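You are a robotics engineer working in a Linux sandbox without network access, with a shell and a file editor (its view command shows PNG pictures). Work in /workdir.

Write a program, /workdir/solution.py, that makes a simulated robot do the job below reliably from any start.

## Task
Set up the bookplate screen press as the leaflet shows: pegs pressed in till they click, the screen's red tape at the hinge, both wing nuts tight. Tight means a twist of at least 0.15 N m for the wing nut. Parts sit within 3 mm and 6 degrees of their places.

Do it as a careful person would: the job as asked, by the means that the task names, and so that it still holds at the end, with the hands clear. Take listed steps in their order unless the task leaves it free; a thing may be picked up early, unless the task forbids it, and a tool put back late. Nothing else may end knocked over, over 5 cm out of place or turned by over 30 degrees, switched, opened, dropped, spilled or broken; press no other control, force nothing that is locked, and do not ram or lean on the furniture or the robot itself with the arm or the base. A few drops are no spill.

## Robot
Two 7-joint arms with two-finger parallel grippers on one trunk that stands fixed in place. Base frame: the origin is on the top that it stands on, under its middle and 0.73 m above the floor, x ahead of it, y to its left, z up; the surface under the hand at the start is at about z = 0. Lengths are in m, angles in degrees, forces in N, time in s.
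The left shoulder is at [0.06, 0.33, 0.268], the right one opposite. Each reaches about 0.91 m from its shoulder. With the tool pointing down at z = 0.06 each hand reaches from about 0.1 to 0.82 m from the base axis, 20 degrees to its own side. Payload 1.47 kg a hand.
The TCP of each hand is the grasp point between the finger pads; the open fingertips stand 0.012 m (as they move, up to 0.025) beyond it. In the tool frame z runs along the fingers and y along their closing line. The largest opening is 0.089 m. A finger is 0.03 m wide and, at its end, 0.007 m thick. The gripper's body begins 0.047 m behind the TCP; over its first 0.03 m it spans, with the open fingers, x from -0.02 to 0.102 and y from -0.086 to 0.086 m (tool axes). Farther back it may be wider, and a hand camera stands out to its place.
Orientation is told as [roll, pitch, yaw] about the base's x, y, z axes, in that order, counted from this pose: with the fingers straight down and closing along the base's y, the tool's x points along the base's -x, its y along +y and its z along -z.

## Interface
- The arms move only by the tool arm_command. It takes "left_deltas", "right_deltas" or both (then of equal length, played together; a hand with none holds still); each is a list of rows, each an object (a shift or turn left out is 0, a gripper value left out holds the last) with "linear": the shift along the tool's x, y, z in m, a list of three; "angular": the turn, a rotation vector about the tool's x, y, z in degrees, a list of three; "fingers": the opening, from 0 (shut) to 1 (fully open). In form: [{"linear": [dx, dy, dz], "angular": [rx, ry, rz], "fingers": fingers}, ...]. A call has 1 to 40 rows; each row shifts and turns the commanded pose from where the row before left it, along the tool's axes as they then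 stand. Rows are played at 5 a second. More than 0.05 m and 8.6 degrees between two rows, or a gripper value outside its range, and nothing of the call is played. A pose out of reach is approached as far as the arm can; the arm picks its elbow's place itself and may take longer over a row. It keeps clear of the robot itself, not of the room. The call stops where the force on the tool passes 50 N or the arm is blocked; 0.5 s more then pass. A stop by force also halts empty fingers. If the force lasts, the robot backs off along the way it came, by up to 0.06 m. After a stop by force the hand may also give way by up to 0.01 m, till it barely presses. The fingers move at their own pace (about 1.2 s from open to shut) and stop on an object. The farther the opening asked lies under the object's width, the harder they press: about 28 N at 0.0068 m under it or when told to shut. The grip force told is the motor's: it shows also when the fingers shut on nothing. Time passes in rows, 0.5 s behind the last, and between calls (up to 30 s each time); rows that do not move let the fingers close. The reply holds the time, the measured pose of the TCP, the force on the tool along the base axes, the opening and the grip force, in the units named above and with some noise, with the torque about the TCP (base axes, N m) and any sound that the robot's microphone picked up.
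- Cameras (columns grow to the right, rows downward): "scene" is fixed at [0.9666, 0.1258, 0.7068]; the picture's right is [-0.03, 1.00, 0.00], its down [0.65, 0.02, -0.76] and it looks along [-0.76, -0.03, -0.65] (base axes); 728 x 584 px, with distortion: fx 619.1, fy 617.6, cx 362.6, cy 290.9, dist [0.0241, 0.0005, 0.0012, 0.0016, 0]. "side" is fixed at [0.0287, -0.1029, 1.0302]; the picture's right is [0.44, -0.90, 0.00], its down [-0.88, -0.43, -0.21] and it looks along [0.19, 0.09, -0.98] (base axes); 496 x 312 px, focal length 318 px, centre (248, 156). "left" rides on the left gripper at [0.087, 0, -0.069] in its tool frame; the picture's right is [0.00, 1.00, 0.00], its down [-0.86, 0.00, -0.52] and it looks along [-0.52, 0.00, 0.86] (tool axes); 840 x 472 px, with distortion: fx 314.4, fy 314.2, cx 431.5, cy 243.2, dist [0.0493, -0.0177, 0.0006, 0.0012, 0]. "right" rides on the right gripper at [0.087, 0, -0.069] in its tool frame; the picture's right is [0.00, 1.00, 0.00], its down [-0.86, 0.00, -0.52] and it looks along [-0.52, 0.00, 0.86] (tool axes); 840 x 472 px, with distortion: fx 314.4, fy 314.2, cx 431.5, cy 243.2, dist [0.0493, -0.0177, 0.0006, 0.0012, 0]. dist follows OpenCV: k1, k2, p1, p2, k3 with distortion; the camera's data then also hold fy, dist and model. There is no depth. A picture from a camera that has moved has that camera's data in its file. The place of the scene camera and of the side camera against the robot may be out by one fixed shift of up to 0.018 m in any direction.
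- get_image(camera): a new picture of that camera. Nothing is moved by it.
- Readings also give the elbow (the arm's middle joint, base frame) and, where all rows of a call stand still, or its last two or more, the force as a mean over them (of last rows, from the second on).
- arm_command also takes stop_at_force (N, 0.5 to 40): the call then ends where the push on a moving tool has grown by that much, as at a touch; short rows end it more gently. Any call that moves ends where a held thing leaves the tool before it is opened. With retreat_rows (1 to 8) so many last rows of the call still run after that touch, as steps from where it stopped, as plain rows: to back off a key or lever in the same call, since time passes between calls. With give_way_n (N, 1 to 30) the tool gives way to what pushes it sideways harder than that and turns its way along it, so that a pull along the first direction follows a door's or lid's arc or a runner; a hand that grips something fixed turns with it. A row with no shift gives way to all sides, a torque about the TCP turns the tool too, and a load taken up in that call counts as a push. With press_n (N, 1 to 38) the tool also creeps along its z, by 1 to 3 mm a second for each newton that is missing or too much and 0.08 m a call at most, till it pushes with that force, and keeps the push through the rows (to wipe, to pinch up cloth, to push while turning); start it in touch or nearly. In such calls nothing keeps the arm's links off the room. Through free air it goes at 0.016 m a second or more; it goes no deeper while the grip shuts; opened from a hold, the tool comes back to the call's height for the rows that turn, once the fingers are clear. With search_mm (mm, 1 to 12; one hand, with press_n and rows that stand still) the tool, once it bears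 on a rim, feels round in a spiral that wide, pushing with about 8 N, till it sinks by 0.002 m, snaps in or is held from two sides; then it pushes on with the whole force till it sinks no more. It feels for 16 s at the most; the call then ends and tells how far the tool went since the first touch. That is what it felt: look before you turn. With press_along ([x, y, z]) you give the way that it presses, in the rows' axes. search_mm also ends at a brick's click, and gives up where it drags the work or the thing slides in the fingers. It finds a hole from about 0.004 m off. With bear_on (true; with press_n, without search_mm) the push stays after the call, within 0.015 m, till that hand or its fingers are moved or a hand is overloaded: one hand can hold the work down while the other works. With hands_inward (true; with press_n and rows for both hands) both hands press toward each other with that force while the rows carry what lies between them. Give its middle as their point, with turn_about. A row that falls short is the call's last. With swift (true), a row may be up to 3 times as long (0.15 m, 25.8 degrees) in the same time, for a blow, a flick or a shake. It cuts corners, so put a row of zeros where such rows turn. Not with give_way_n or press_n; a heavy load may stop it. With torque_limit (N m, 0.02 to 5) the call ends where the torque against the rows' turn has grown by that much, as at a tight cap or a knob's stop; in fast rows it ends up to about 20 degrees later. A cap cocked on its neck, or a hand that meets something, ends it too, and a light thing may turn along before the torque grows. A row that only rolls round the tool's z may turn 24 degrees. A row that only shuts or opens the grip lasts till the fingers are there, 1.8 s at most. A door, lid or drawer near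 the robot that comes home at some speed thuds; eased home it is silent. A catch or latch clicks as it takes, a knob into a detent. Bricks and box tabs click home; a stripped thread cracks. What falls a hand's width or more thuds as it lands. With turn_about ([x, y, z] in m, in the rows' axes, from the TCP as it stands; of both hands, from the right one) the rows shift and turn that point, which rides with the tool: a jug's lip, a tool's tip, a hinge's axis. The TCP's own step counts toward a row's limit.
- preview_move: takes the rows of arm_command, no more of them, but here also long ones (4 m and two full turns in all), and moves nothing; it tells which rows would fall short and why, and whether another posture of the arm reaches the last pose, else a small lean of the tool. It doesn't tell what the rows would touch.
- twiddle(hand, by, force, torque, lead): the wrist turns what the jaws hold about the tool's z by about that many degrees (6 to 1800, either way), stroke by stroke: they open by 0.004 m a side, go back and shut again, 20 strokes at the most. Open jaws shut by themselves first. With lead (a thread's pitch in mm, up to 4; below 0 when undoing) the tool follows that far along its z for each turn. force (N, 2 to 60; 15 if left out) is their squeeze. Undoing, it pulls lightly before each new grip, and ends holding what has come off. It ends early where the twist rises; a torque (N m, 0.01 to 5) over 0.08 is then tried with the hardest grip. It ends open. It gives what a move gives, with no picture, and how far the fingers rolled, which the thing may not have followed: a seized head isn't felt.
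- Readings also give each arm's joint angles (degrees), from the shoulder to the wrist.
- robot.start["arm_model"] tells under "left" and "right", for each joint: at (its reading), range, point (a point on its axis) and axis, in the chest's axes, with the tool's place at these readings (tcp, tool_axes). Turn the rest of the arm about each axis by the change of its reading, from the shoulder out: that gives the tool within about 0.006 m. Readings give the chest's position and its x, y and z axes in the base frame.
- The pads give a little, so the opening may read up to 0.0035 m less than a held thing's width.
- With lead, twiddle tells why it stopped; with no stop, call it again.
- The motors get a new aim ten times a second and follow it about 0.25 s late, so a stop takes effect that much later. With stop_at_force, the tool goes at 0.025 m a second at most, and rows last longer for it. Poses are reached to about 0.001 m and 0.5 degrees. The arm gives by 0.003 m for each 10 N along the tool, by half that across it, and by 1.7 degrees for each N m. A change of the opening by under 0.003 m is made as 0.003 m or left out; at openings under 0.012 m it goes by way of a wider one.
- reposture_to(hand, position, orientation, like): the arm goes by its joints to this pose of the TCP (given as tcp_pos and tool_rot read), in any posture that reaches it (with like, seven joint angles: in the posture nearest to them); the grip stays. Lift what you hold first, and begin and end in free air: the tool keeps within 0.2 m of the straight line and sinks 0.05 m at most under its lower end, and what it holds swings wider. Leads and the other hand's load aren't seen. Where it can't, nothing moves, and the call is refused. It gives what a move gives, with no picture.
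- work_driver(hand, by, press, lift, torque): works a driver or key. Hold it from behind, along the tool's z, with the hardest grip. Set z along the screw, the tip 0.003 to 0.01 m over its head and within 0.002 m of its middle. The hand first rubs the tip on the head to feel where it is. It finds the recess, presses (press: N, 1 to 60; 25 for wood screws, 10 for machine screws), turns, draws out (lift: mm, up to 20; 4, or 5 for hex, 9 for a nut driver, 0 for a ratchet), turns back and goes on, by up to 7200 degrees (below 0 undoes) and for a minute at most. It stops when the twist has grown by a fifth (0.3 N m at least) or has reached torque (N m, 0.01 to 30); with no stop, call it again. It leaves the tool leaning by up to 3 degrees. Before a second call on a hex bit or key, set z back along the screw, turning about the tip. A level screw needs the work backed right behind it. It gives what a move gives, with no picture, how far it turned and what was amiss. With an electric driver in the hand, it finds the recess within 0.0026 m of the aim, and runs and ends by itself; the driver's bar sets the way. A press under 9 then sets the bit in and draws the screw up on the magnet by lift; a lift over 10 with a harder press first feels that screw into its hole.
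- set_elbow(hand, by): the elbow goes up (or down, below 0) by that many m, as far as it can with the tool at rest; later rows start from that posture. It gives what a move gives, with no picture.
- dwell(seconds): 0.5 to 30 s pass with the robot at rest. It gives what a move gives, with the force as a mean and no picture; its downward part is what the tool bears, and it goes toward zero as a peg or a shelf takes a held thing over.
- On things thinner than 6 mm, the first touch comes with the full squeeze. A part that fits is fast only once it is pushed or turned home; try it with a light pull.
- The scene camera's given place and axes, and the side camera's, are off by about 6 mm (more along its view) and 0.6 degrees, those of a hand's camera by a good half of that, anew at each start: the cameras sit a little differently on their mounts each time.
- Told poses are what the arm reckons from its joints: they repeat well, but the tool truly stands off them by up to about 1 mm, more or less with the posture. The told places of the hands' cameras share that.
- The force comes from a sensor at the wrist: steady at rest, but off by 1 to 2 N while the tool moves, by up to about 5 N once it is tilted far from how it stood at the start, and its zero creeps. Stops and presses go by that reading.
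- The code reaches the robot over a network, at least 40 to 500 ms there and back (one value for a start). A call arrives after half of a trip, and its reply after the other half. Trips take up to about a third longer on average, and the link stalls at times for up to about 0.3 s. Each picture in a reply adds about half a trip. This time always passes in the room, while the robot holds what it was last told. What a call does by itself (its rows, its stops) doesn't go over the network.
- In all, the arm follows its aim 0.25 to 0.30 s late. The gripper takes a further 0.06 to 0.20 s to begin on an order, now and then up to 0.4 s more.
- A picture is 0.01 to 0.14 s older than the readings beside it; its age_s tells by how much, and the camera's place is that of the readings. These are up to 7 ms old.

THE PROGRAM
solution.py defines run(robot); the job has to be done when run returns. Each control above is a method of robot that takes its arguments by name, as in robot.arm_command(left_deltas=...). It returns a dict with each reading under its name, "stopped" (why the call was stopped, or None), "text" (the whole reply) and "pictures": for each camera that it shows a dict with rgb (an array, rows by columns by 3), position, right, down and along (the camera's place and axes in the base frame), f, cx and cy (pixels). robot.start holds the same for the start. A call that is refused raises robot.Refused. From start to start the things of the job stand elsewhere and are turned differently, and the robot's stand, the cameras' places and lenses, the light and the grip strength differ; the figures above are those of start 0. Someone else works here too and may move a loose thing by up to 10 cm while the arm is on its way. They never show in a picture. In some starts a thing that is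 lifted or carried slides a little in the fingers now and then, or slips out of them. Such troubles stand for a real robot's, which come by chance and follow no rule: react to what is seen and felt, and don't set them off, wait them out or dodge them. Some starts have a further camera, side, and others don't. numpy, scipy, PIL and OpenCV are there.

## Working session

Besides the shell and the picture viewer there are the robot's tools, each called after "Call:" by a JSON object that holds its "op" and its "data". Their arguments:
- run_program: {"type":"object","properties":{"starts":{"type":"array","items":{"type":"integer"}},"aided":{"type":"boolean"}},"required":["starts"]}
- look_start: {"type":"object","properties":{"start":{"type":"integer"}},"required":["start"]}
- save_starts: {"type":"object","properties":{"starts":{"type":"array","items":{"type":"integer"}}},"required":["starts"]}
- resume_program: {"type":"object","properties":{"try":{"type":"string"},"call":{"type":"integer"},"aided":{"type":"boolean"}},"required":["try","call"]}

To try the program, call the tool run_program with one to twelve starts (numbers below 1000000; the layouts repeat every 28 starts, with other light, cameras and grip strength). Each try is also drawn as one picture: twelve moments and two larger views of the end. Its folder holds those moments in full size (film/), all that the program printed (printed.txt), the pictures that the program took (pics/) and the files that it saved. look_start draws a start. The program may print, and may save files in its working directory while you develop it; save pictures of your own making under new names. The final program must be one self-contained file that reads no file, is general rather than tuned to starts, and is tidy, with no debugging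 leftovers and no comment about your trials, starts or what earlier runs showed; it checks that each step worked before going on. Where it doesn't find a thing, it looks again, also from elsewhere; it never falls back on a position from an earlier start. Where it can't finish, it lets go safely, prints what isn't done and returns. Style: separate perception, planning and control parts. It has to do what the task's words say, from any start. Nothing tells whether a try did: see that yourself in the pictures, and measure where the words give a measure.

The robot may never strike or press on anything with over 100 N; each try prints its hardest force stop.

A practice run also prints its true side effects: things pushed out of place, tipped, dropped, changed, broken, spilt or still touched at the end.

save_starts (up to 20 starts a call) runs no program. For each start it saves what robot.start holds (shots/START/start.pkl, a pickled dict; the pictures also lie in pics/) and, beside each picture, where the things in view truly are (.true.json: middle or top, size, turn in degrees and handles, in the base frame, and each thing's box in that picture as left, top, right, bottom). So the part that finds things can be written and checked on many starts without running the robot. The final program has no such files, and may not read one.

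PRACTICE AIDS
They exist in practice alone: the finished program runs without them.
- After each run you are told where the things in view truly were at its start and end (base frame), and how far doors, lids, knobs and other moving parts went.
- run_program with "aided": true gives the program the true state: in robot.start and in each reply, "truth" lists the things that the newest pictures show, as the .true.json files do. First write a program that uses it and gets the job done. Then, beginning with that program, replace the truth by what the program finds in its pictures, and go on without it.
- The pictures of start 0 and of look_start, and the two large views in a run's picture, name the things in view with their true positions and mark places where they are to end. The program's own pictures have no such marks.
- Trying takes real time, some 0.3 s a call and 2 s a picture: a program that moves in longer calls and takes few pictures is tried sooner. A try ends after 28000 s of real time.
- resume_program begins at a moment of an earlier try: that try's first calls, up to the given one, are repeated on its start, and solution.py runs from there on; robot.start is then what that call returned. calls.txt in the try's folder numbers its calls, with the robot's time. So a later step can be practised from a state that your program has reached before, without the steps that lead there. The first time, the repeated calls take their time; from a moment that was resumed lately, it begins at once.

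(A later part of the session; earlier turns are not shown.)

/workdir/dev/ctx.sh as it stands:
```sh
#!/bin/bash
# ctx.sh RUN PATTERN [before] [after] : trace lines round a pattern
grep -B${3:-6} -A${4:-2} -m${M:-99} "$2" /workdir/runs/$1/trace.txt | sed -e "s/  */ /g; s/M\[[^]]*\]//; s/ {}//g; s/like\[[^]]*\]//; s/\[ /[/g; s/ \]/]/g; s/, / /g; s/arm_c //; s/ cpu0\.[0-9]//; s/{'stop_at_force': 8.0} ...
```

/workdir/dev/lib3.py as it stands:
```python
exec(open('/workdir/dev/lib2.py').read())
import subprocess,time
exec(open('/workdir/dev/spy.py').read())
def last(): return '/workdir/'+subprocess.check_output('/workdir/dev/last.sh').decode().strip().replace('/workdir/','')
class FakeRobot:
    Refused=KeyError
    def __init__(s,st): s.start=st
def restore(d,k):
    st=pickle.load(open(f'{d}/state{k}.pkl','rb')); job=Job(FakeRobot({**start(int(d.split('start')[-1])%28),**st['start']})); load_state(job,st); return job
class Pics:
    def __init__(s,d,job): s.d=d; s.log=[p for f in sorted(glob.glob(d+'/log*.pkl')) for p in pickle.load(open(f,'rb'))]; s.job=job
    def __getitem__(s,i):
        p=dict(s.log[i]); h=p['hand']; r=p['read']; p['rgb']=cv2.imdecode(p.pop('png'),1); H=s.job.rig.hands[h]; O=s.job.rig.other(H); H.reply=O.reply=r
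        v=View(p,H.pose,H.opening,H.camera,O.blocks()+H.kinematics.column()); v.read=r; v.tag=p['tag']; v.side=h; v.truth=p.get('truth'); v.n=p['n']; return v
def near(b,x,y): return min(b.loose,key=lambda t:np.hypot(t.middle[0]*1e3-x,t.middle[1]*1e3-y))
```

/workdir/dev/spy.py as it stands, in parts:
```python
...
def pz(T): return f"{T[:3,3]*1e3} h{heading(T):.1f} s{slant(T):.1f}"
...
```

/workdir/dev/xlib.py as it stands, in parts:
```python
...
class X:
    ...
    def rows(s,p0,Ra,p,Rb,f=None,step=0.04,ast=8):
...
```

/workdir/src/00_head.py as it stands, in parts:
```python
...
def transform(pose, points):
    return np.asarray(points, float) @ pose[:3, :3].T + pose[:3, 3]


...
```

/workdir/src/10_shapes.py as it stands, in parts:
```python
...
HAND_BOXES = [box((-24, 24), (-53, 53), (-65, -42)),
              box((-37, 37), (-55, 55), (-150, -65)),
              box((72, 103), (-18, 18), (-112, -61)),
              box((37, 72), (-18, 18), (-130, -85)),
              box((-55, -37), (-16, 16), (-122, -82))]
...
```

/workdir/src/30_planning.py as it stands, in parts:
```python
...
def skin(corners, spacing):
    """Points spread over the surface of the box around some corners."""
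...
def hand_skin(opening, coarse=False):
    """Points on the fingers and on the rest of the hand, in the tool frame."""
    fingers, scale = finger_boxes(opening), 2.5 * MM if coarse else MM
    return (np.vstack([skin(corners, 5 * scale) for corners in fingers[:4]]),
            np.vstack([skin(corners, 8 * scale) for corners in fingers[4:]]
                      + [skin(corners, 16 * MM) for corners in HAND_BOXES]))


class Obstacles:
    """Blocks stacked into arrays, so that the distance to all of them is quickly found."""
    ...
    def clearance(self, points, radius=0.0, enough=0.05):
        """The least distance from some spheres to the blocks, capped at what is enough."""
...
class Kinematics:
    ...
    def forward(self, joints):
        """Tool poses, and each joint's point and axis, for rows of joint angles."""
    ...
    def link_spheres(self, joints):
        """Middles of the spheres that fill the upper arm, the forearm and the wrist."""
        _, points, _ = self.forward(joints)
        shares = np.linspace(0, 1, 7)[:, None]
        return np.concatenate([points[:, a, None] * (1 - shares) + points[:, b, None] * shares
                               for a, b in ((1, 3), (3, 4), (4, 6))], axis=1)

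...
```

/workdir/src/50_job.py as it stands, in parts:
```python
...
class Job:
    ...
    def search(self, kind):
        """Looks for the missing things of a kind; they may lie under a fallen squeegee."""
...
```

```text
truly, at the start (base frame, m): teal platen middle [0.175, 0.209, 0.006], turned 88.0 degrees; bookplate screen middle [0.402, 0.042, 0.01], turned 173.0 degrees; red clamp jaw middle [0.282, 0.245, 0.005], turned -153.0 degrees; white spacer middle [0.399, -0.506, 0.005], turned 164.0 degrees; red clamp jaw middle [0.128, -0.188, 0.005], turned 101.0 degrees; white spacer middle [0.192, -0.403, 0.005], turned -11.0 degrees; small squeegee middle [0.19, -0.493, 0.008], turned 142.0 degrees; yellow register peg middle [0.308, -0.342, 0.016], turned -88.0 degrees; yellow register peg middle [0.31, -0.386, 0.016], turned -88.0 degrees; yellow register peg middle [0.432, -0.463, 0.007], turned 163.0 degrees; black rest peg middle [0.263, -0.366, 0.016], turned -88.0 degrees; black rest peg middle [0.265, -0.41, 0.016], turned -88.0 degrees; wing nut middle [0.466, -0.416, 0.007], turned -146.0 degrees; wing nut middle [0.631, -0.382, 0.007], turned -13.0 degrees; leaflet middle [0.621, -0.122, 0.133], turned -89.0 degrees; hinge bar middle [0.427, -0.17, 0.034], turned to -0.0 degrees (shut 0.0, open 70.0)
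truly, at the end (base frame, m): teal platen middle [0.175, 0.209, 0.006], turned 88.0 degrees; bookplate screen middle [0.332, -0.17, 0.045], turned -91.0 degrees; red clamp jaw middle [0.42, -0.225, 0.048], turned -90.0 degrees; white spacer middle [0.399, -0.506, 0.005], turned 164.0 degrees; red clamp jaw middle [0.419, -0.114, 0.048], turned -92.0 degrees; white spacer middle [0.192, -0.403, 0.005], turned -11.0 degrees; small squeegee middle [0.19, -0.493, 0.008], turned 142.0 degrees; yellow register peg middle [0.308, -0.342, 0.016], turned -87.0 degrees; yellow register peg middle [0.31, -0.386, 0.016], turned -87.0 degrees; yellow register peg middle [0.432, -0.463, 0.007], turned 163.0 degrees; black rest peg middle [0.27, -0.238, 0.023], turned -40.0 degrees; wing nut middle [0.466, -0.416, 0.007], turned -146.0 degrees; wing nut middle [0.631, -0.382, 0.007], turned -13.0 degrees; peg rack middle [0.303, -0.411, 0.011], turned -87.0 degrees; screen press board middle [0.356, -0.18, 0.02], turned -90.0 degrees
truly, parts that move: hinge bar turns from 0 (shut) to 70 (open) degrees: -0 at the start, -0 to 0.1 on the way, -0 at the end
The jaw slipped out of the fingers over its place.
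jaw 1: the jaw is not in its place
jaw 1: the left hand did not reach its goal
The jaw slipped out of the fingers over its place.
jaw 1: the jaw is not in its place
jaw 1: the left hand was stopped (left hand): the held thing left the tool; the commanded pose is now the measured one
jaw 1: the left hand was stopped (left hand): the held thing left the tool; the commanded pose is now the measured one
jaw 1: the fingers did not close on the jaw
jaw 1: the fingers did not close on the jaw
jaw 2: the fingers did not close on the jaw
jaw 2: the fingers did not close on the jaw
jaw 2: the fingers did not close on the jaw
jaw 2: the fingers did not close on the jaw
The jaw slipped out of the fingers over its place.
jaw 2: the jaw is not in its place
jaw 2: the fingers did not close on the jaw
jaw 2: the fingers did not close on the jaw
jaw 2: the fingers did not close on the jaw
The jaw slipped out of the fingers over its place.
jaw 2: the jaw is not in its place
jaw 2: the fingers did not close on the jaw
jaw 2: the jaw is caught on something
jaw 2: the jaw is caught on something
real 3581s cpu 800s

start 285: the program ran to its end; ended at 1465 s after 967 calls; force stops 0; side effects: none; picture: runs/046_start285/film.png
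truly, at the start (base frame, m): teal platen middle [0.196, 0.444, 0.006], turned 127.0 degrees; bookplate screen middle [0.4, 0.254, 0.01], turned -99.0 degrees; red clamp jaw middle [0.224, 0.228, 0.02], turned -134.0 degrees; white spacer middle [0.504, 0.055, 0.005], turned 8.0 degrees; red clamp jaw middle [0.191, -0.021, 0.005], turned -39.0 degrees; white spacer middle [0.501, 0.017, 0.005], turned 141.0 degrees; small squeegee middle [0.124, -0.201, 0.026], turned -52.0 degrees; yellow register peg middle [0.35, -0.179, 0.016], turned -92.0 degrees; yellow register peg middle [0.349, -0.223, 0.016], turned -92.0 degrees; yellow register peg middle [0.347, -0.267, 0.016], turned -92.0 degrees; black rest peg middle [0.225, -0.182, 0.008], turned 23.0 degrees; black rest peg middle [0.302, -0.243, 0.016], turned -92.0 degrees; wing nut middle [0.446, -0.153, 0.007], turned -114.0 degrees; wing nut middle [0.495, -0.248, 0.007], turned -90.0 degrees; peg rack middle [0.34, -0.246, 0.011], turned -92.0 degrees; hinge bar middle [0.427, 0.03, 0.034], turned to -0.0 degrees (shut 0.0, open 70.0)
truly, at the end (base frame, m): teal platen middle [0.196, 0.444, 0.006], turned 127.0 degrees; bookplate screen middle [0.334, 0.031, 0.045], turned -89.0 degrees; red clamp jaw middle [0.42, -0.023, 0.048], turned -89.0 degrees; white spacer middle [0.504, 0.055, 0.005], turned 8.0 degrees; red clamp jaw middle [0.417, 0.086, 0.048], turned -89.0 degrees; white spacer middle [0.501, 0.017, 0.005], turned 141.0 degrees; small squeegee middle [0.124, -0.201, 0.026], turned -52.0 degrees; yellow register peg middle [0.35, -0.179, 0.016], turned -92.0 degrees; yellow register peg middle [0.349, -0.223, 0.016], turned -92.0 degrees; yellow register peg middle [0.347, -0.267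, 0.016], turned -92.0 degrees; black rest peg middle [0.269, -0.038, 0.023], turned -116.0 degrees; black rest peg middle [0.268, 0.098, 0.023], turned 179.0 degrees; wing nut middle [0.446, -0.153, 0.007], turned -114.0 degrees; wing nut middle [0.495, -0.248, 0.007], turned -90.0 degrees; jaw rest middle [0.225, 0.22, 0.013], turned -95.0 degrees; peg rack middle [0.34, -0.246, 0.011], turned -92.0 degrees
truly, parts that move: hinge bar turns from 0 (shut) to 70 (open) degrees: -0 at the start, -0 to -0 on the way, -0 at the end
The jaw slipped out of the fingers over its place.
jaw 1: the jaw is not in its place
The jaw slipped out of the fingers over its place.
jaw 1: the jaw is not in its place
The jaw slipped out of the fingers over its place.
jaw 2: the jaw is not in its place
jaw 2: the fingers did not close on the jaw
jaw 2: the fingers did not close on the jaw
jaw 2: the jaw slipped out of the fingers
The jaw slipped out of the fingers over its place.
jaw 2: the jaw is not in its place
real 2215s cpu 320s

start 286: the program ran to its end; ended at 2521 s after 1150 calls; force stops 0; side effects: none; picture: runs/046_start286/film.png
truly, at the start (base frame, m): teal platen middle [0.088, 0.19, 0.006], turned -83.0 degrees; bookplate screen middle [0.418, 0.102, 0.01], turned -99.0 degrees; red clamp jaw middle [0.161, -0.001, 0.005], turned 147.0 degrees; white spacer middle [0.259, -0.578, 0.005], turned -134.0 degrees; red clamp jaw middle [0.276, 0.119, 0.008], turned -66.0 degrees; white spacer middle [0.15, -0.133, 0.005], turned -167.0 degrees; small squeegee middle [0.422, -0.477, 0.026], turned 141.0 degrees; yellow register peg middle [0.28, -0.338, 0.016], turned -85.0 degrees; yellow register peg middle [0.399, -0.378, 0.007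], turned -52.0 degrees; yellow register peg middle [0.287, -0.425, 0.016], turned -85.0 degrees; black rest peg middle [0.236, -0.363, 0.016], turned -85.0 degrees; black rest peg middle [0.239, -0.407, 0.016], turned -85.0 degrees; wing nut middle [0.449, -0.367, 0.007], turned -1.0 degrees; wing nut middle [0.53, -0.432, 0.007], turned -1.0 degrees; hinge bar middle [0.427, -0.17, 0.034], turned to -0.0 degrees (shut 0.0, open 70.0); leaflet middle [0.629, -0.17, 0.133], turned -90.0 degrees
truly, at the end (base frame, m): teal platen middle [0.088, 0.19, 0.006], turned -83.0 degrees; bookplate screen middle [0.336, -0.169, 0.044], turned -90.0 degrees; red clamp jaw middle [0.42, -0.225, 0.048], turned -90.0 degrees; white spacer middle [0.259, -0.578, 0.005], turned -134.0 degrees; red clamp jaw middle [0.421, -0.115, 0.048], turned -91.0 degrees; white spacer middle [0.15, -0.133, 0.005], turned -167.0 degrees; small squeegee middle [0.422, -0.477, 0.026], turned 141.0 degrees; yellow register peg middle [0.28, -0.337, 0.016], turned -85.0 degrees; yellow register peg middle [0.399, -0.378, 0.007], turned -52.0 degrees; yellow register peg middle [0.287, -0.425, 0.016], turned -85.0 degrees; black rest peg middle [0.27, -0.102, 0.022], turned -81.0 degrees; black rest peg middle [0.27, -0.238, 0.022], turned -41.0 degrees; wing nut middle [0.449, -0.367, 0.007], turned -1.0 degrees; wing nut middle [0.53, -0.432, 0.007], turned -1.0 degrees; peg rack middle [0.277, -0.406, 0.011], turned -85.0 degrees; screen press board middle [0.356, -0.18, 0.02], turned -90.0 degrees
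truly, parts that move: hinge bar turns from 0 (shut) to 70 (open) degrees: -0 at the start, -0 to -0 on the way, -0 at the end
The jaw slipped out of the fingers over its place.
jaw 1: the jaw is not in its place
The jaw slipped out of the fingers over its place.
jaw 1: the jaw is not in its place
jaw 1: the fingers did not close on the jaw
jaw 1: the fingers did not close on the jaw
jaw 1: the fingers did not close on the jaw
jaw 1: the fingers did not close on the jaw
The jaw slipped out of the fingers over its place.
jaw 2: the jaw is not in its place
The jaw slipped out of the fingers over its place.
jaw 2: the jaw is not in its place
jaw 2: no hand can bring the jaw from where it lies to its place
jaw 2: no hand can bring the jaw from where it lies to its place
jaw 2: no hand can bring the jaw from where it lies to its place
jaw 2: no hand can bring the jaw from where it lies to its place
jaw 2: no hand can bring the jaw from where it lies to its place
jaw 2: the fingers did not close on the jaw
jaw 2: the fingers did not close on the jaw
jaw 2: the fingers did not close on the jaw
jaw 2: the fingers did not close on the jaw
jaw 2: no hand can bring the jaw from where it lies to its place
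jaw 2: the fingers did not close on the jaw
real 3609s cpu 877s

start 287: the program ran to its end; ended at 1244 s after 718 calls; force stops 0; side effects: none; picture: runs/046_start287/film.png
truly, at the start (base frame, m): teal platen middle [0.121, 0.514, 0.006], turned -60.0 degrees; bookplate screen middle [0.405, 0.432, 0.01], turned 96.0 degrees; red clamp jaw middle [0.385, 0.272, 0.005], turned 75.0 degrees; white spacer middle [0.473, -0.024, 0.005], turned -95.0 degrees; red clamp jaw middle [0.147, 0.268, 0.005], turned 17.0 degrees; white spacer middle [0.6, -0.122, 0.005], turned 106.0 degrees; small squeegee middle [0.467, -0.181, 0.026], turned -110.0 degrees; yellow register peg middle [0.326, -0.051, 0.016], turned -91.0 degrees; yellow register peg middle [0.325, -0.095, 0.016], turned -91.0 degrees; yellow register peg middle [0.325, -0.139, 0.016], turned -91.0 degrees; black rest peg middle [0.145, -0.079, 0.008], turned 175.0 degrees; black rest peg middle [0.196, -0.012, 0.008], turned 166.0 degrees; wing nut middle [0.449, -0.064, 0.01], turned -88.0 degrees; wing nut middle [0.521, -0.12, 0.007], turned 60.0 degrees; hinge bar middle [0.427, 0.13, 0.034], turned to -0.0 degrees (shut 0.0, open 70.0); screen press board middle [0.356, 0.12, 0.02], turned -90.0 degrees
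truly, at the end (base frame, m): teal platen middle [0.121, 0.514, 0.006], turned -60.0 degrees; bookplate screen middle [0.335, 0.129, 0.045], turned -90.0 degrees; red clamp jaw middle [0.419, 0.074, 0.048], turned -90.0 degrees; white spacer middle [0.473, -0.024, 0.005], turned -95.0 degrees; red clamp jaw middle [0.42, 0.185, 0.048], turned -90.0 degrees; white spacer middle [0.6, -0.122, 0.005], turned 106.0 degrees; small squeegee middle [0.467, -0.181, 0.026], turned -110.0 degrees; yellow register peg middle [0.326, -0.051, 0.016], turned -91.0 degrees; yellow register peg middle [0.325, -0.095, 0.016], turned -91.0 degrees; yellow register peg middle [0.325, -0.139, 0.016], turned -91.0 degrees; wing nut middle [0.449, -0.064, 0.01], turned -88.0 degrees; wing nut middle [0.521, -0.12, 0.007], turned 60.0 degrees; jaw rest middle [0.257, 0.35, 0.013], turned -90.0 degrees
truly, parts that move: hinge bar turns from 0 (shut) to 70 (open) degrees: -0 at the start, -0 to -0 on the way, -0 at the end
The jaw slipped out of the fingers over its place.
jaw 1: the jaw is not in its place
The jaw slipped out of the fingers over its place.
jaw 1: the jaw is not in its place
The jaw slipped out of the fingers over its place.
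jaw 2: the jaw is not in its place
The jaw slipped out of the fingers over its place.
jaw 2: the jaw is not in its place
jaw 2: the fingers did not close on the jaw
jaw 2: the left hand did not reach its goal
clearing the left hand: the left hand did not reach its goal
real 1726s cpu 195s

start 288: the program ran to its end; ended at 1329 s after 865 calls; force stops 0; side effects: none; picture: runs/046_start288/film.png
truly, at the start (base frame, m): teal platen middle [0.279, 0.604, 0.006], turned -22.0 degrees; bookplate screen middle [0.375, 0.398, 0.01], turned -84.0 degrees; red clamp jaw middle [0.101, 0.57, 0.005], turned -38.0 degrees; white spacer middle [0.401, -0.197, 0.005], turned -93.0 degrees; red clamp jaw middle [0.249, 0.325, 0.005], turned 110.0 degrees; white spacer middle [0.458, 0.204, 0.005], turned -78.0 degrees; small squeegee middle [0.081, -0.015, 0.026], turned 11.0 degrees; yellow register peg middle [0.306, -0.006, 0.016], turned -105.0 degrees; yellow register peg middle [0.295, -0.048, 0.016], turned -105.0 degrees; yellow register peg middle [0.19, -0.216, 0.007], turned -164.0 degrees; black rest peg middle [0.256, -0.015, 0.016], turned -105.0 degrees; black rest peg middle [0.15, -0.118, 0.008], turned -81.0 degrees; wing nut middle [0.442, 0.014, 0.007], turned -165.0 degrees; wing nut middle [0.405, -0.068, 0.007], turned -80.0 degrees; peg rack middle [0.281, -0.069, 0.011], turned -105.0 degrees; hinge bar middle [0.377, 0.18, 0.034], turned to -0.0 degrees (shut 0.0, open 70.0)
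truly, at the end (base frame, m): teal platen middle [0.279, 0.604, 0.006], turned -22.0 degrees; bookplate screen middle [0.279, 0.18, 0.044], turned -90.0 degrees; red clamp jaw middle [0.368, 0.125, 0.048], turned -90.0 degrees; white spacer middle [0.401, -0.197, 0.005], turned -93.0 degrees; red clamp jaw middle [0.368, 0.235, 0.048], turned -90.0 degrees; white spacer middle [0.458, 0.204, 0.005], turned -78.0 degrees; small squeegee middle [0.081, -0.015, 0.026], turned 11.0 degrees; yellow register peg middle [0.306, -0.006, 0.016], turned -105.0 degrees; yellow register peg middle [0.295, -0.048, 0.016], turned -105.0 degrees; yellow register peg middle [0.19, -0.216, 0.007], turned -164.0 degrees; black rest peg middle [0.218, 0.249, 0.022], turned -107.0 degrees; black rest peg middle [0.218, 0.113, 0.022], turned 132.0 degrees; wing nut middle [0.442, 0.014, 0.007], turned -165.0 degrees; wing nut middle [0.405, -0.068, 0.007], turned -80.0 degrees; jaw rest middle [0.207, 0.4, 0.013], turned -90.0 degrees; screen press board middle [0.304, 0.17, 0.02], turned -90.0 degrees
truly, parts that move: hinge bar turns from 0 (shut) to 70 (open) degrees: -0 at the start, -0 to -0 on the way, -0 at the end
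The jaw slipped out of the fingers over its place.
jaw 1: the jaw is not in its place
The jaw slipped out of the fingers over its place.
jaw 1: the jaw is not in its place
jaw 2: no hand can bring the jaw from where it lies to its place
jaw 2: no hand can bring the jaw from where it lies to its place
jaw 2: no hand can bring the jaw from where it lies to its place
The jaw slipped out of the fingers over its place.
jaw 2: the jaw is not in its place
jaw 2: the fingers did not close on the jaw
The jaw slipped out of the fingers over its place.
jaw 2: the jaw is not in its place
jaw 2: the jaw is caught on something
jaw 2: the jaw is caught on something
real 2111s cpu 296s

start 289: the program ran to its end; ended at 1743 s after 927 calls; force stops 0; side effects: none; picture: runs/046_start289/film.png
truly, at the start (base frame, m): teal platen middle [0.209, 0.547, 0.006], turned -170.0 degrees; bookplate screen middle [0.385, 0.385, 0.01], turned -95.0 degrees; red clamp jaw middle [0.09, 0.211, 0.005], turned 35.0 degrees; white spacer middle [0.374, -0.274, 0.005], turned -43.0 degrees; red clamp jaw middle [0.182, 0.116, 0.005], turned -111.0 degrees; white spacer middle [0.545, -0.191, 0.005], turned -61.0 degrees; small squeegee middle [0.176, -0.15, 0.026], turned 0.0 degrees; yellow register peg middle [0.305, -0.059, 0.016], turned -90.0 degrees; yellow register peg middle [0.408, -0.114, 0.007], turned 143.0 degrees; yellow register peg middle [0.466, -0.159, 0.007], turned 4.0 degrees; black rest peg middle [0.259, -0.081, 0.016], turned -90.0 degrees; black rest peg middle [0.259, -0.125, 0.016], turned -90.0 degrees; wing nut middle [0.439, -0.047, 0.007], turned -42.0 degrees; wing nut middle [0.591, -0.106, 0.007], turned -63.0 degrees; hinge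 bar middle [0.427, 0.13, 0.034], turned to -0.0 degrees (shut 0.0, open 70.0); peg rack middle [0.297, -0.127, 0.011], turned -90.0 degrees
truly, at the end (base frame, m): teal platen middle [0.209, 0.547, 0.006], turned -170.0 degrees; bookplate screen middle [0.334, 0.128, 0.045], turned -91.0 degrees; red clamp jaw middle [0.444, 0.059, 0.048], turned 180.0 degrees; white spacer middle [0.374, -0.274, 0.005], turned -43.0 degrees; red clamp jaw middle [0.419, 0.181, 0.048], turned -91.0 degrees; white spacer middle [0.545, -0.191, 0.005], turned -61.0 degrees; small squeegee middle [0.176, -0.15, 0.026], turned 0.0 degrees; yellow register peg middle [0.305, -0.059, 0.016], turned -90.0 degrees; yellow register peg middle [0.408, -0.114, 0.007], turned 143.0 degrees; yellow register peg middle [0.466, -0.159, 0.007], turned 4.0 degrees; wing nut middle [0.461, -0.246, 0.007], turned -41.0 degrees; wing nut middle [0.591, -0.106, 0.007], turned -63.0 degrees; jaw rest middle [0.257, 0.35, 0.013], turned -90.0 degrees
truly, parts that move: hinge bar turns from 0 (shut) to 70 (open) degrees: -0 at the start, -0 to 0.6 on the way, -0 at the end
The jaw slipped out of the fingers over its place.
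jaw 1: the jaw is not in its place
jaw 1: the jaw slipped out of the fingers
The jaw slipped out of the fingers over its place.
jaw 1: the jaw is not in its place
jaw 2: the right hand did not reach its goal
The jaw slipped out of the fingers over its place.
jaw 2: the jaw is not in its place
jaw 2: the right hand did not reach its goal
jaw 2: the jaw slipped out of the fingers
The jaw slipped out of the fingers over its place.
jaw 2: the jaw is not in its place
The jaw slipped out of the fingers over its place.
jaw 2: the jaw is not in its place
jaw 2: the fingers did not close on the jaw
jaw 2: the jaw is caught on something
jaw 2: the jaw is caught on something
jaw 2: no hand can bring the jaw from where it lies to its place
jaw 2: no hand can bring the jaw from where it lies to its place
jaw 2: no hand can bring the jaw from where it lies to its place
jaw 2: no hand can bring the jaw from where it lies to its place
jaw 2: no hand can bring the jaw from where it lies to its place
jaw 2: no hand can bring the jaw from where it lies to its place
jaw 2: no hand can bring the jaw from where it lies to its place
GAVE UP jaw 2
real 2787s cpu 533s

start 290: the program ran to its end; ended at 1894 s after 1008 calls; force stops 1, the hardest at 50 N; side effects: none; picture: runs/046_start290/film.png
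truly, at the start (base frame, m): teal platen middle [0.196, 0.561, 0.006], turned -146.0 degrees; bookplate screen middle [0.367, 0.444, 0.01], turned -89.0 degrees; red clamp jaw middle [0.13, 0.422, 0.005], turned -25.0 degrees; white spacer middle [0.255, -0.192, 0.005], turned 132.0 degrees; red clamp jaw middle [0.15, 0.25, 0.005], turned 165.0 degrees; white spacer middle [0.361, -0.123, 0.005], turned -159.0 degrees; small squeegee middle [0.305, -0.252, 0.026], turned -8.0 degrees; yellow register peg middle [0.281, -0.01, 0.007], turned 76.0 degrees; yellow register peg middle [0.299, -0.066, 0.007], turned 9.0 degrees; yellow register peg middle [0.289, -0.107, 0.007], turned 62.0 degrees; black rest peg middle [0.114, -0.042, 0.016], turned -86.0 degrees; black rest peg middle [0.117, -0.086, 0.016], turned -86.0 degrees; wing nut middle [0.403, -0.02, 0.007], turned 67.0 degrees; wing nut middle [0.466, -0.09, 0.007], turned -98.0 degrees; leaflet middle [0.571, 0.201, 0.133], turned -92.0 degrees; hinge bar middle [0.377, 0.18, 0.034], turned to -0.0 degrees (shut 0.0, open 70.0)
truly, at the end (base frame, m): teal platen middle [0.196, 0.561, 0.006], turned -146.0 degrees; bookplate screen middle [0.284, 0.18, 0.045], turned -90.0 degrees; red clamp jaw middle [0.368, 0.124, 0.048], turned -90.0 degrees; white spacer middle [0.255, -0.192, 0.005], turned 132.0 degrees; red clamp jaw middle [0.369, 0.235, 0.048], turned -90.0 degrees; white spacer middle [0.361, -0.123, 0.005], turned -159.0 degrees; small squeegee middle [0.305, -0.252, 0.026], turned -8.0 degrees; yellow register peg middle [0.281, -0.01, 0.007], turned 76.0 degrees; yellow register peg middle [0.299, -0.066, 0.007], turned 9.0 degrees; yellow register peg middle [0.289, -0.107, 0.007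], turned 62.0 degrees; black rest peg middle [0.219, 0.112, 0.023], turned -85.0 degrees; black rest peg middle [0.219, 0.248, 0.023], turned -84.0 degrees; wing nut middle [0.403, -0.02, 0.007], turned 67.0 degrees; wing nut middle [0.466, -0.09, 0.007], turned -98.0 degrees; jaw rest middle [0.207, 0.4, 0.013], turned -90.0 degrees; screen press board middle [0.305, 0.17, 0.02], turned -90.0 degrees
truly, parts that move: hinge bar turns from 0 (shut) to 70 (open) degrees: -0 at the start, -0 to -0 on the way, -0 at the end
The jaw slipped out of the fingers over its place.
jaw 1: the jaw is not in its place
jaw 1: the right hand was stopped (right hand): the force on the tool passed its limit at 50 N (the readings are from after the stop); the commanded pose is now the measured one
The jaw slipped out of the fingers over its place.
jaw 1: the jaw is not in its place
The jaw slipped out of the fingers over its place.
jaw 2: the jaw is not in its place
jaw 2: the right hand did not reach its goal
jaw 2: the right hand did not reach its goal
jaw 2: the right hand did not reach its goal
jaw 2: the right hand did not reach its goal
jaw 2: the right hand did not reach its goal
jaw 2: no hand can bring the jaw from where it lies to its place
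jaw 2: no hand can bring the jaw from where it lies to its place
jaw 2: no hand can bring the jaw from where it lies to its place
jaw 2: no hand can bring the jaw from where it lies to its place
jaw 2: no hand can bring the jaw from where it lies to its place
jaw 2: no hand can bring the jaw from where it lies to its place
jaw 2: the fingers did not close on the jaw
The jaw slipped out of the fingers over its place.
jaw 2: the jaw is not in its place
jaw 2: the fingers did not close on the jaw
real 3064s cpu 640s

start 291: the program ran to its end; ended at 1523 s after 907 calls; force stops 0; side effects: none; picture: runs/046_start291/film.png
truly, at the start (base frame, m): teal platen middle [0.191, 0.398, 0.006], turned -72.0 degrees; bookplate screen middle [0.406, 0.353, 0.01], turned 67.0 degrees; red clamp jaw middle [0.094, 0.206, 0.005], turned -45.0 degrees; white spacer middle [0.485, -0.363, 0.005], turned 100.0 degrees; red clamp jaw middle [0.126, 0.128, 0.005], turned 56.0 degrees; white spacer middle [0.194, -0.094, 0.005], turned 42.0 degrees; small squeegee middle [0.501, -0.088, 0.026], turned 8.0 degrees; yellow register peg middle [0.369, -0.175, 0.016], turned -109.0 degrees; yellow register peg middle [0.354, -0.216, 0.016], turned -109.0 degrees; yellow register peg middle [0.34, -0.258, 0.016], turned -109.0 degrees; black rest peg middle [0.1, -0.156, 0.008], turned 60.0 degrees; black rest peg middle [0.303, -0.222, 0.016], turned -109.0 degrees; wing nut middle [0.477, -0.178, 0.01], turned -91.0 degrees; wing nut middle [0.459, -0.267, 0.007], turned 116.0 degrees; peg rack middle [0.339, -0.236, 0.011], turned -109.0 degrees; hinge bar middle [0.427, 0.03, 0.034], turned to -0.0 degrees (shut 0.0, open 70.0)
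truly, at the end (base frame, m): teal platen middle [0.191, 0.398, 0.006], turned -72.0 degrees; bookplate screen middle [0.335, 0.03, 0.045], turned -90.0 degrees; red clamp jaw middle [0.42, 0.085, 0.048], turned -90.0 degrees; white spacer middle [0.485, -0.363, 0.005], turned 100.0 degrees; red clamp jaw middle [0.42, -0.025, 0.048], turned -90.0 degrees; white spacer middle [0.194, -0.094, 0.005], turned 42.0 degrees; small squeegee middle [0.501, -0.088, 0.026], turned 8.0 degrees; yellow register peg middle [0.369, -0.175, 0.016], turned -109.0 degrees; yellow register peg middle [0.354, -0.216, 0.016], turned -109.0 degrees; yellow register peg middle [0.34, -0.258, 0.016], turned -109.0 degrees; black rest peg middle [0.27, -0.038, 0.023], turned -136.0 degrees; black rest peg middle [0.27, 0.098, 0.023], turned 163.0 degrees; wing nut middle [0.477, -0.178, 0.01], turned -91.0 degrees; wing nut middle [0.459, -0.267, 0.007], turned 116.0 degrees; jaw rest middle [0.257, 0.25, 0.013], turned -90.0 degrees; peg rack middle [0.339, -0.236, 0.011], turned -109.0 degrees
truly, parts that move: hinge bar turns from 0 (shut) to 70 (open) degrees: -0 at the start, -0 to -0 on the way, -0 at the end
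The jaw slipped out of the fingers over its place.
jaw 1: the jaw is not in its place
The jaw slipped out of the fingers over its place.
jaw 1: the jaw is not in its place
The jaw slipped out of the fingers over its place.
jaw 2: the jaw is not in its place
The jaw slipped out of the fingers over its place.
jaw 2: the jaw is not in its place
real 2182s cpu 263s

start 292: the program ran to its end; ended at 1629 s after 990 calls; force stops 0; side effects: none; picture: runs/046_start292/film.png
truly, at the start (base frame, m): teal platen middle [0.34, 0.504, 0.006], turned -114.0 degrees; bookplate screen middle [0.406, 0.259, 0.01], turned -92.0 degrees; red clamp jaw middle [0.16, 0.016, 0.005], turned -71.0 degrees; white spacer middle [0.207, -0.328, 0.005], turned -108.0 degrees; red clamp jaw middle [0.198, 0.148, 0.005], turned -163.0 degrees; white spacer middle [0.47, -0.124, 0.005], turned 8.0 degrees; small squeegee middle [0.523, -0.251, 0.026], turned 84.0 degrees; yellow register peg middle [0.335, -0.139, 0.016], turned -94.0 degrees; yellow register peg middle [0.331, -0.183, 0.016], turned -94.0 degrees; yellow register peg middle [0.328, -0.227, 0.016], turned -94.0 degrees; black rest peg middle [0.166, -0.169, 0.008], turned 87.0 degrees; black rest peg middle [0.12, -0.096, 0.008], turned -99.0 degrees; wing nut middle [0.518, -0.111, 0.01], turned -66.0 degrees; wing nut middle [0.498, -0.198, 0.007], turned 142.0 degrees; hinge bar middle [0.427, 0.03, 0.034], turned to -0.0 degrees (shut 0.0, open 70.0); peg rack middle [0.322, -0.206, 0.011], turned -94.0 degrees
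truly, at the end (base frame, m): teal platen middle [0.34, 0.504, 0.006], turned -114.0 degrees; bookplate screen middle [0.336, 0.03, 0.045], turned -90.0 degrees; red clamp jaw middle [0.42, 0.085, 0.048], turned -90.0 degrees; white spacer middle [0.207, -0.328, 0.005], turned -108.0 degrees; red clamp jaw middle [0.42, -0.025, 0.048], turned -90.0 degrees; white spacer middle [0.182, -0.093, 0.005], turned -141.0 degrees; small squeegee middle [0.523, -0.251, 0.026], turned 84.0 degrees; yellow register peg middle [0.335, -0.139, 0.016], turned -94.0 degrees; yellow register peg middle [0.331, -0.183, 0.016], turned -94.0 degrees; yellow register peg middle [0.328, -0.227, 0.016], turned -94.0 degrees; wing nut middle [0.557, -0.12, 0.01], turned -110.0 degrees; wing nut middle [0.498, -0.198, 0.007], turned 142.0 degrees; jaw rest middle [0.257, 0.25, 0.013], turned -90.0 degrees; peg rack middle [0.322, -0.206, 0.011], turned -94.0 degrees
truly, parts that move: hinge bar turns from 0 (shut) to 70 (open) degrees: -0 at the start, -0 to -0 on the way, -0 at the end
jaw 1: the jaw slipped out of the fingers
The jaw slipped out of the fingers over its place.
jaw 1: the jaw is not in its place
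The jaw slipped out of the fingers over its place.
jaw 1: the jaw is not in its place
jaw 1: the fingers did not close on the jaw
jaw 2: the right hand was stopped in row 3 (right hand): the held thing left the tool; the commanded pose is now the measured one
The jaw slipped out of the fingers over its place.
jaw 2: the jaw is not in its place
jaw 2: the left hand was stopped (left hand): the arm was blocked (hand on something outside); the commanded pose is now the measured one
jaw 2: the left hand did not reach its goal
The jaw slipped out of the fingers over its place.
jaw 2: the jaw is not in its place
real 2487s cpu 361s
```

```bash
cd /workdir; M=1 W=150 dev/ctx.sh 046_start290 "passed its limit" 14 0; echo; M=1 W=150 dev/ctx.sh 046_start292 "PRINT.*arm was blocked" 14 0
```

```text
# inspect jaw False [0. 0. 0.][0. 0. 0.] TRUE d[13.9 13.7 0.] y-105.0 t0
# PRINT jaw 1: the jaw is not in its place
271 349.1 l 9 saf p[368.4 232.9 215.6] r[-0.1 -4.8 -95.0] F[0.6 0.2 -0.3] w44.1/0.1 q[14 -29 0 146 5 62 97]
# route 2 [15. 15.] [16. -39. -0. 153. 3. 61. -28.]
272 352.6 repos l 0 p[343. 240.6 217.8] r[0.0 4.9 137.6] F[0.2 0.0 -0.2] w44.1/0.1 q[16 -39 0 153 2 61 -28]
273 353.6 dwell l 0 p[342.9 240.8 217.7] r[0.0 4.9 137.6] F[0.3 -0.1 -0.1] w44.1/0.0 q[16 -39 0 153 2 61 -28]
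274 PIC l #34
# discover jaw[354. 223. 59.]1.08 missing: cpu10.1
# PICK jaw [353.6 222.9 59.2] right cost1.0 slant0 open39 w24+1
# route 2 [15. 15.] [-54. -50. -0. 151. -0. 79. -134.]
275 366.8 repos l 0 p[314.8 412.6 239.3] r[-2.0 1.7 118.9] F[0.3 0.2 -0.1] w44.1/0.1 q[-19 -44 0 152 2 70 -81]
276 368.6 repos l 0 p[199.2 520.3 259.7] r[-0.1 0.1 100.2] F[0.2 0.3 0.0] w44.1/0.1 q[-50 -50 -3 151 -2 79 -131]
# route 4 [15. 15.] [63. 35. 0. 84. -0. 61. -101.]
277 371.2 repos r 0 p[388.6 -464.2 406.7] r[36.6 -23.1 -125.3] F[-1.1 0.0 0.5] w87.0/2.3 q[-43 -52 26 140 -9 56 -80] {'stopped': 's are from after the
# PRINT jaw 1: the right hand was stopped (right hand): the force on the tool passed its limit at 50 N (the readings are from after the stop); the com

657 PIC l #73
# discover jaw[442. 5. 50.]1.28 missing: cpu10.2
# PICK jaw [441.7 4.6 49.7] left cost3.0 slant37 open25 w10+1
# route 2 [15. 15.] [28. 42. 0. 78. 25. 89. -143.]
658 1095.8 repos l 0 p[453.3 -18.2 149.3] r[12.1 -12.7 128.9] F[0.5 -0.4 0.9] w44.9/0.1 q[39 27 -2 93 10 76 -16]
659 1099.2 repos l 0 p[479.4 -8. 112.7] r[0.0 37.0 15.7] F[0.2 -0.5 0.6] w44.9/0.1 q[26 42 3 78 23 88 -142]
660 1100.5 l 1 p[479.6 -7.9 112.7] r[0.1 37.0 15.7] F[0.3 -0.3 0.7] w24.8/0.1 q[26 42 3 78 23 88 -142]
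661 1101.6 dwell l 0 p[479.6 -7.9 112.7] r[0.1 37.0 15.7] F[0.5 -0.4 0.7] w24.8/0.1 q[26 42 3 78 23 88 -142]
662 PIC l #74
# remeasure jaw True [-0.2 0.4 -2.3][0. 0.8 -0.3] sc1.28>1.28 TRUE d[-0.8 0. -1.1] y16.0 t171 cpu7.5
# discover missing:
# PICK jaw [441.2 5. 51.9] left cost3.2 slant45 open69 w45+10
# route 2 [15. 2.7] [24. 47. 0. 74. 27. 96. -146.]
663 1112.4 repos l 0 p[480.9 12.7 101.5] r[-0.3 44.0 15.9] F[0.6 0.1 0.8] w24.8/0.0 q[22 46 4 75 25 94 -145] {'stopped': 'hand on something outside); 
# PRINT jaw 2: the left hand was stopped (left hand): the arm was blocked (hand on something outside); the commanded pose is now the measured one
```

```bash
cd /workdir && grep -E "^27[78] " runs/046_start290/trace.txt | sed 's/  */ /g' | cut -c1-330; grep " r [0-9] " runs/046_start290/trace.txt | awk '$1<277' | tail -1 | sed 's/  */ /g'; cat > /tmp/t.py <<'E'
exec(open('/workdir/dev/lib3.py').read())
job=restore('/workdir/runs/046_start292',8); h=job.rig.hands['left']; K=h.kinematics; L=Obstacles(job.bench.leaflet)
for q in ([22,46,4,75,25,94,-145],[24,47,0,74,27,96,-146],[26,42,3,78,23,88,-142]):
    q=np.array([q],float); T=K.forward(q)[0][0]; f,b=hand_skin(0.025)
    print(T[:3,3]*1e3,[round(L.clearance(transform(T,skin(c,0.008)))*1e3,1) for c in HAND_BOXES],[round(L.clearance(s,0.055)*1e3) for s in K.link_spheres(q)[0]])
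print(pz(job.bench.leaflet[0].pose),job.bench.leaflet[0].half)
P=Pics('/workdir/runs/046_start292',job)
print({(tuple(t['centre']),t['yaw'],tuple(t['size'])) for p in P.log for t in p['truth'] or [] if 'leaflet' in t['name']})
E
export OMP_NUM_THREADS=1; python3 /tmp/t.py; grep -n "def link_spheres" -A38 src/30_planning.py | cut -d- -f2-
```

```text
277 371.2 repos r 0 {} p[ 388.6 -464.2 406.7] r[36.6, -23.1, -125.3] F[-1.1, 0.0, 0.5] M[0.04, -0.1, 0.07] like[ -17 -66 -2 128 -14 74 -132] w87.0/2.3 q[-43 -52 26 140 -9 56 -80] {'stopped': 's are from after the stop); the commanded pose is now the measured one', 'stopped (right hand)': 's are from after the stop); the commande
278 373.5 repos r 0 {} p[ 408.4 -345.5 337.9] r[18.9, -4.5, -115.0] F[-0.6, 0.1, -0.2] M[-0.01, -0.1, 0.04] like[-24 -41 21 137 4 66 -73] w80.0/0.1 q[-23 -41 20 137 3 66 -72] {}
49 62.0 repos r 0 {} p[ 200.6 -519.9 259.8] r[-0.1, 0.1, -100.0] F[0.1, 0.0, -0.1] M[0.01, 0.02, 0.01] like[ -54 -50 0 151 0 79 -134] w88.9/0.1 q[ -50 -50 -3 151 -2 79 -131] {}
[478.5  10.7 104.5] [50.0, 19.0, 50.0, 50.0, 15.1] [50, 50, 50, 50, 50, 50, 50, 50, 50, 50, 50, 50, 50, 50, 50, 47, 39, 32, 24, 17, 9]
[479.2  17.6 100.4] [46.6, 12.8, 50.0, 50.0, 10.1] [50, 50, 50, 50, 50, 50, 50, 50, 50, 50, 50, 50, 50, 48, 48, 40, 33, 25, 18, 11, 3]
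[480.6 -10.1 113.6] [50.0, 40.2, 50.0, 50.0, 32.7] [50, 50, 50, 50, 50, 50, 50, 50, 50, 50, 50, 50, 50, 50, 50, 50, 50, 50, 50, 41, 31]
[639.2 141.9 109.7] h3.7 s30.0 [0.  0.2 0.2]
{((0.623, 0.142, 0.133), -85.0, (0.42, 0.193, 0.265)), ((0.619, 0.142, 0.133), -86.0, (0.42, 0.193, 0.265))}
129:    def link_spheres(self, joints):
        """Middles of the spheres that fill the upper arm, the forearm and the wrist."""
        _, points, _ = self.forward(joints)
        shares = np.linspace(0, 1, 7)[:, None]
        return np.concatenate([points[:, a, None] * (1 - shares) + points[:, b, None] * shares
                               for a, b in ((1, 3), (3, 4), (4, 6))], axis=1)

    def blocks(self, joints, tool, opening, berth=0.0):
        """The whole arm as an obstacle, with a berth round its foot and links."""
        radii = self.LINK_RADIUS + 5 * MM + berth * np.repeat([1.6, 1, 1], 7)
        return (self.column(berth)
                + [Block(shift(*middle), np.zeros(3), radius)
                   for middle, radius in zip(self.link_spheres(joints)[0], radii)]
                + [Block.around(tool, corners) for corners in HAND_BOXES + finger_boxes(opening)])

    def column(self, berth=0.0):
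        """The fixed foot of the arm."""
        foot = shift(*self.base[:2])
        return [Block.around(foot, box((0, 0), (0, 0), (0, 170)), 48 * MM + berth),
                Block.around(foot, box((0, 0), (0, 0), (220, 280)), 68 * MM + 1.6 * berth),
                Block.around(foot, box((0, 0), (0, 0), (-80, -50)), 78 * MM),
                Block.around(foot, box((-100, -40), (-30, 30), (0, 70)))]

    def keep_out(self):
        """Where round its foot and round the mast the robot refuses to put the hand."""
        foot = shift(*self.base[:2])
        return [Block.around(foot, box((12, 12), (0, 0), (0, 55)), 67 * MM),
                Block.around(foot, box((12, 12), (0, 0), (55, 85)), 73 * MM),
                Block.around(foot, box((0, 0), (0, 0), (85, 220)), 63 * MM),
                Block.around(foot, box((-100, -40), (-30, 30), (0, 70)), 22 * MM),
                Block.around(np.eye(4), box((0, 0), (0, 0), (0, 35)), 54 * MM)]


class Router:
    """Finds a clear way between two postures, high enough to pass over unseen things.

    A way is a list of postures between which all joints turn evenly.
    """
    MARGIN, CRUISE = 15 * MM, 75 * MM
```

```bash
cd /workdir && cat > /tmp/hp.py <<'E'
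import glob,re,numpy as np,pickle
R=[]
for f in sorted(glob.glob('/workdir/runs/0[34]*/trace.txt')):
    q={}; t0=0; prev=''; lat=[]; rows=[]
    for l in open(f):
        if l.startswith('#') or ' PIC ' in l or 'preview' in l: prev='x'; continue
        w=l.split(); t=float(w[1]); m=re.search(r' q\[([^]]*)\]',l)
        if not m: continue
        Q=np.array(m.group(1).split(),float)
        if w[2]=='dwell' and prev=='m': lat.append(t-t0)
        if w[2]=='repos' and w[3] in q:
            like=np.array(re.search(r'like\[([^]]*)\]',l).group(1).split(),float)
            rows.append([f[14:26],w[0],w[3],t-t0,prev,q[w[3]],like,Q,'stopped' in l])
        q[w[3]]=Q; t0=t; prev='m'
    for r in rows: r[3]-=np.median(lat) if lat else 1
    R+=rows
pickle.dump(R,open('/tmp/hops.pkl','wb'))
A=[r for r in R if r[4]=='m']
X=np.array([np.abs(r[7]-r[5]) for r in A]); T=np.array([r[3] for r in A]); x=X.max(1)
c=np.polyfit(x,T,1); e=T-np.polyval(c,x); print(len(R),len(A),c,np.percentile(e,[1,50,90,99,99.9]))
np.set_printoptions(linewidth=200)
for k in np.argsort(-e)[:14]: r=A[k]; print(*r[:3],f'{e[k]:.1f}',r[5].astype(int),r[6].astype(int),int(np.abs(r[7]-r[6]).max()))
print('off like')
for r in sorted(R,key=lambda r:-np.abs(r[7]-r[6]).max())[:10]: print(*r[:3],f'{r[3]:.1f}',r[5].astype(int),r[6].astype(int),int(np.abs(r[7]-r[6]).max()),r[8])
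print('q2<-62',sum(r[6][1]<-62 for r in R))
for r in [r for r in R if r[6][1]<-62][-12:]: print(*r[:3],f'{r[3]-np.polyval(c,np.abs(r[7]-r[5]).max()):.1f}',r[4],r[5].astype(int),r[6].astype(int),int(np.abs(r[7]-r[6]).max()))
E
python3 /tmp/hp.py | sed 's/  */ /g; s/_start/_/'
```

```text
25012 15204 [ 0.01756322 -0.03694573] [-0.30213478 -0.09390496 0.59106064 0.75340538 0.88198363]
030_167 570 l 1.1 [-114 2 6 140 -3 92 -2] [-75 2 -2 130 7 93 10] 20
044_269 391 l 1.0 [ 9 2 4 132 -10 72 -14] [ 49 1 0 133 -21 70 -31] 22
038_225 845 l 1.0 [ 45 51 4 58 -3 71 -64] [ 37 26 2 101 33 63 6] 0
035_207 725 l 1.0 [-58 -10 -5 145 21 68 32] [-21 -1 -3 135 9 71 13] 16
033_175 373 l 0.9 [ 14 -5 0 139 -12 71 -17] [ 49 1 0 133 -21 70 -30] 18
038_225 493 r 0.9 [ 57 -33 5 164 57 42 79] [ 58 -6 1 134 20 45 -18] 1
037_223 904 r 0.9 [ 32 -8 2 136 -8 47 -46] [ 40 16 0 115 -20 34 50] 2
044_262 502 l 0.9 [-16 -8 0 141 -5 71 -6] [-51 -2 0 136 -9 75 -13] 18
038_231 543 l 0.9 [-18 -4 -3 138 -4 71 -5] [ 16 -1 -2 136 -12 71 -18] 16
038_231 663 l 0.9 [ 55 -37 3 165 -6 80 -12] [ 65 -8 1 135 -3 81 -5] 3
030_157 352 l 0.9 [-54 3 -4 130 12 75 17] [-21 3 -2 131 1 74 1] 14
044_269 389 l 0.9 [-54 3 -4 130 12 75 17] [-20 3 -3 131 1 73 1] 15
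038_227 736 l 0.9 [ 41 5 4 129 -1 46 32] [ 29 0 0 144 68 56 -102] 4
030_154 936 l 0.9 [ 30 -4 -4 78 -15 57 -125] [ 3 -2 -4 80 -7 56 -120] 13
off like
046_284 448 l -0.3 [ 42 17 6 100 -15 53 -126] [ 35 13 3 116 12 38 -8] 118 True
030_148 551 r 1.4 [ 15 -25 2 80 19 84 -116] [ -7 -63 2 90 26 86 -113] 108 False
046_270 369 l -0.4 [-27 -29 0 159 8 71 17] [ 3 -13 0 146 4 59 -64] 81 True
039_245 411 l 0.6 [66 40 0 77 1 63 80] [ 62 27 0 97 0 56 -21] 76 True
035_221 596 l -0.5 [ 57 -8 9 134 2 77 1] [ 46 -4 4 131 1 65 -72] 73 True
046_289 650 r -0.4 [-14 -25 2 158 5 52 5] [ 15 2 1 126 8 60 -68] 73 True
046_290 277 r 1.5 [ -50 -50 -3 151 -2 79 -131] [ -17 -66 -2 128 -14 74 -132] 52 True
044_261 919 l 0.6 [48 27 2 98 -1 56 55] [ 39 14 1 121 34 55 -24] 45 True
044_268 378 l 0.9 [-10 -1 19 136 -20 70 -30] [ 49 1 0 133 -21 70 -30] 38 False
038_231 544 l 0.7 [ 0 -1 14 136 -12 71 -18] [ 49 1 0 133 -21 70 -30] 31 False
q2<-62 13
037_223 1016 l -0.1 m [ 1 -59 0 162 -2 80 52] [ 28 -64 0 168 -3 80 146] 2
038_227 3 r 0.0 m [ -2 -36 20 114 -16 89 -152] [ -42 -70 4 141 -6 84 -127] 4
039_237 84 r -0.0 m [-76 -58 4 156 -4 81 96] [-44 -63 6 150 -1 82 67] 0
039_237 85 r -0.1 m [-44 -63 6 150 -1 82 67] [-12 -69 8 145 2 84 38] 0
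039_237 86 r -0.0 m [-12 -69 8 145 2 84 38] [ 20 -74 10 140 5 85 9] 1
039_237 87 r -0.2 m [ 20 -74 11 140 5 85 9] [ 48 -71 11 132 -19 65 -22] 1
039_237 88 r 0.1 m [ 47 -71 11 132 -18 65 -22] [ 75 -67 13 125 -42 46 -52] 1
039_237 89 r -0.1 m [ 75 -67 13 125 -41 45 -53] [103 -63 14 117 -66 26 -83] 2
042_251 635 l 0.8 x [ 24 -97 -51 156 -32 123 67] [-15 -73 -26 154 -16 101 -33] 1
042_251 1780 l -0.2 m [ 29 -34 2 152 3 42 30] [ 48 -65 -1 164 18 62 33] 1
046_283 180 r -0.2 m [ 1 -35 -5 146 15 81 -70] [ -11 -63 -5 162 25 85 -101] 1
046_290 277 r 0.6 x [ -50 -50 -3 151 -2 79 -131] [ -17 -66 -2 128 -14 74 -132] 52
```

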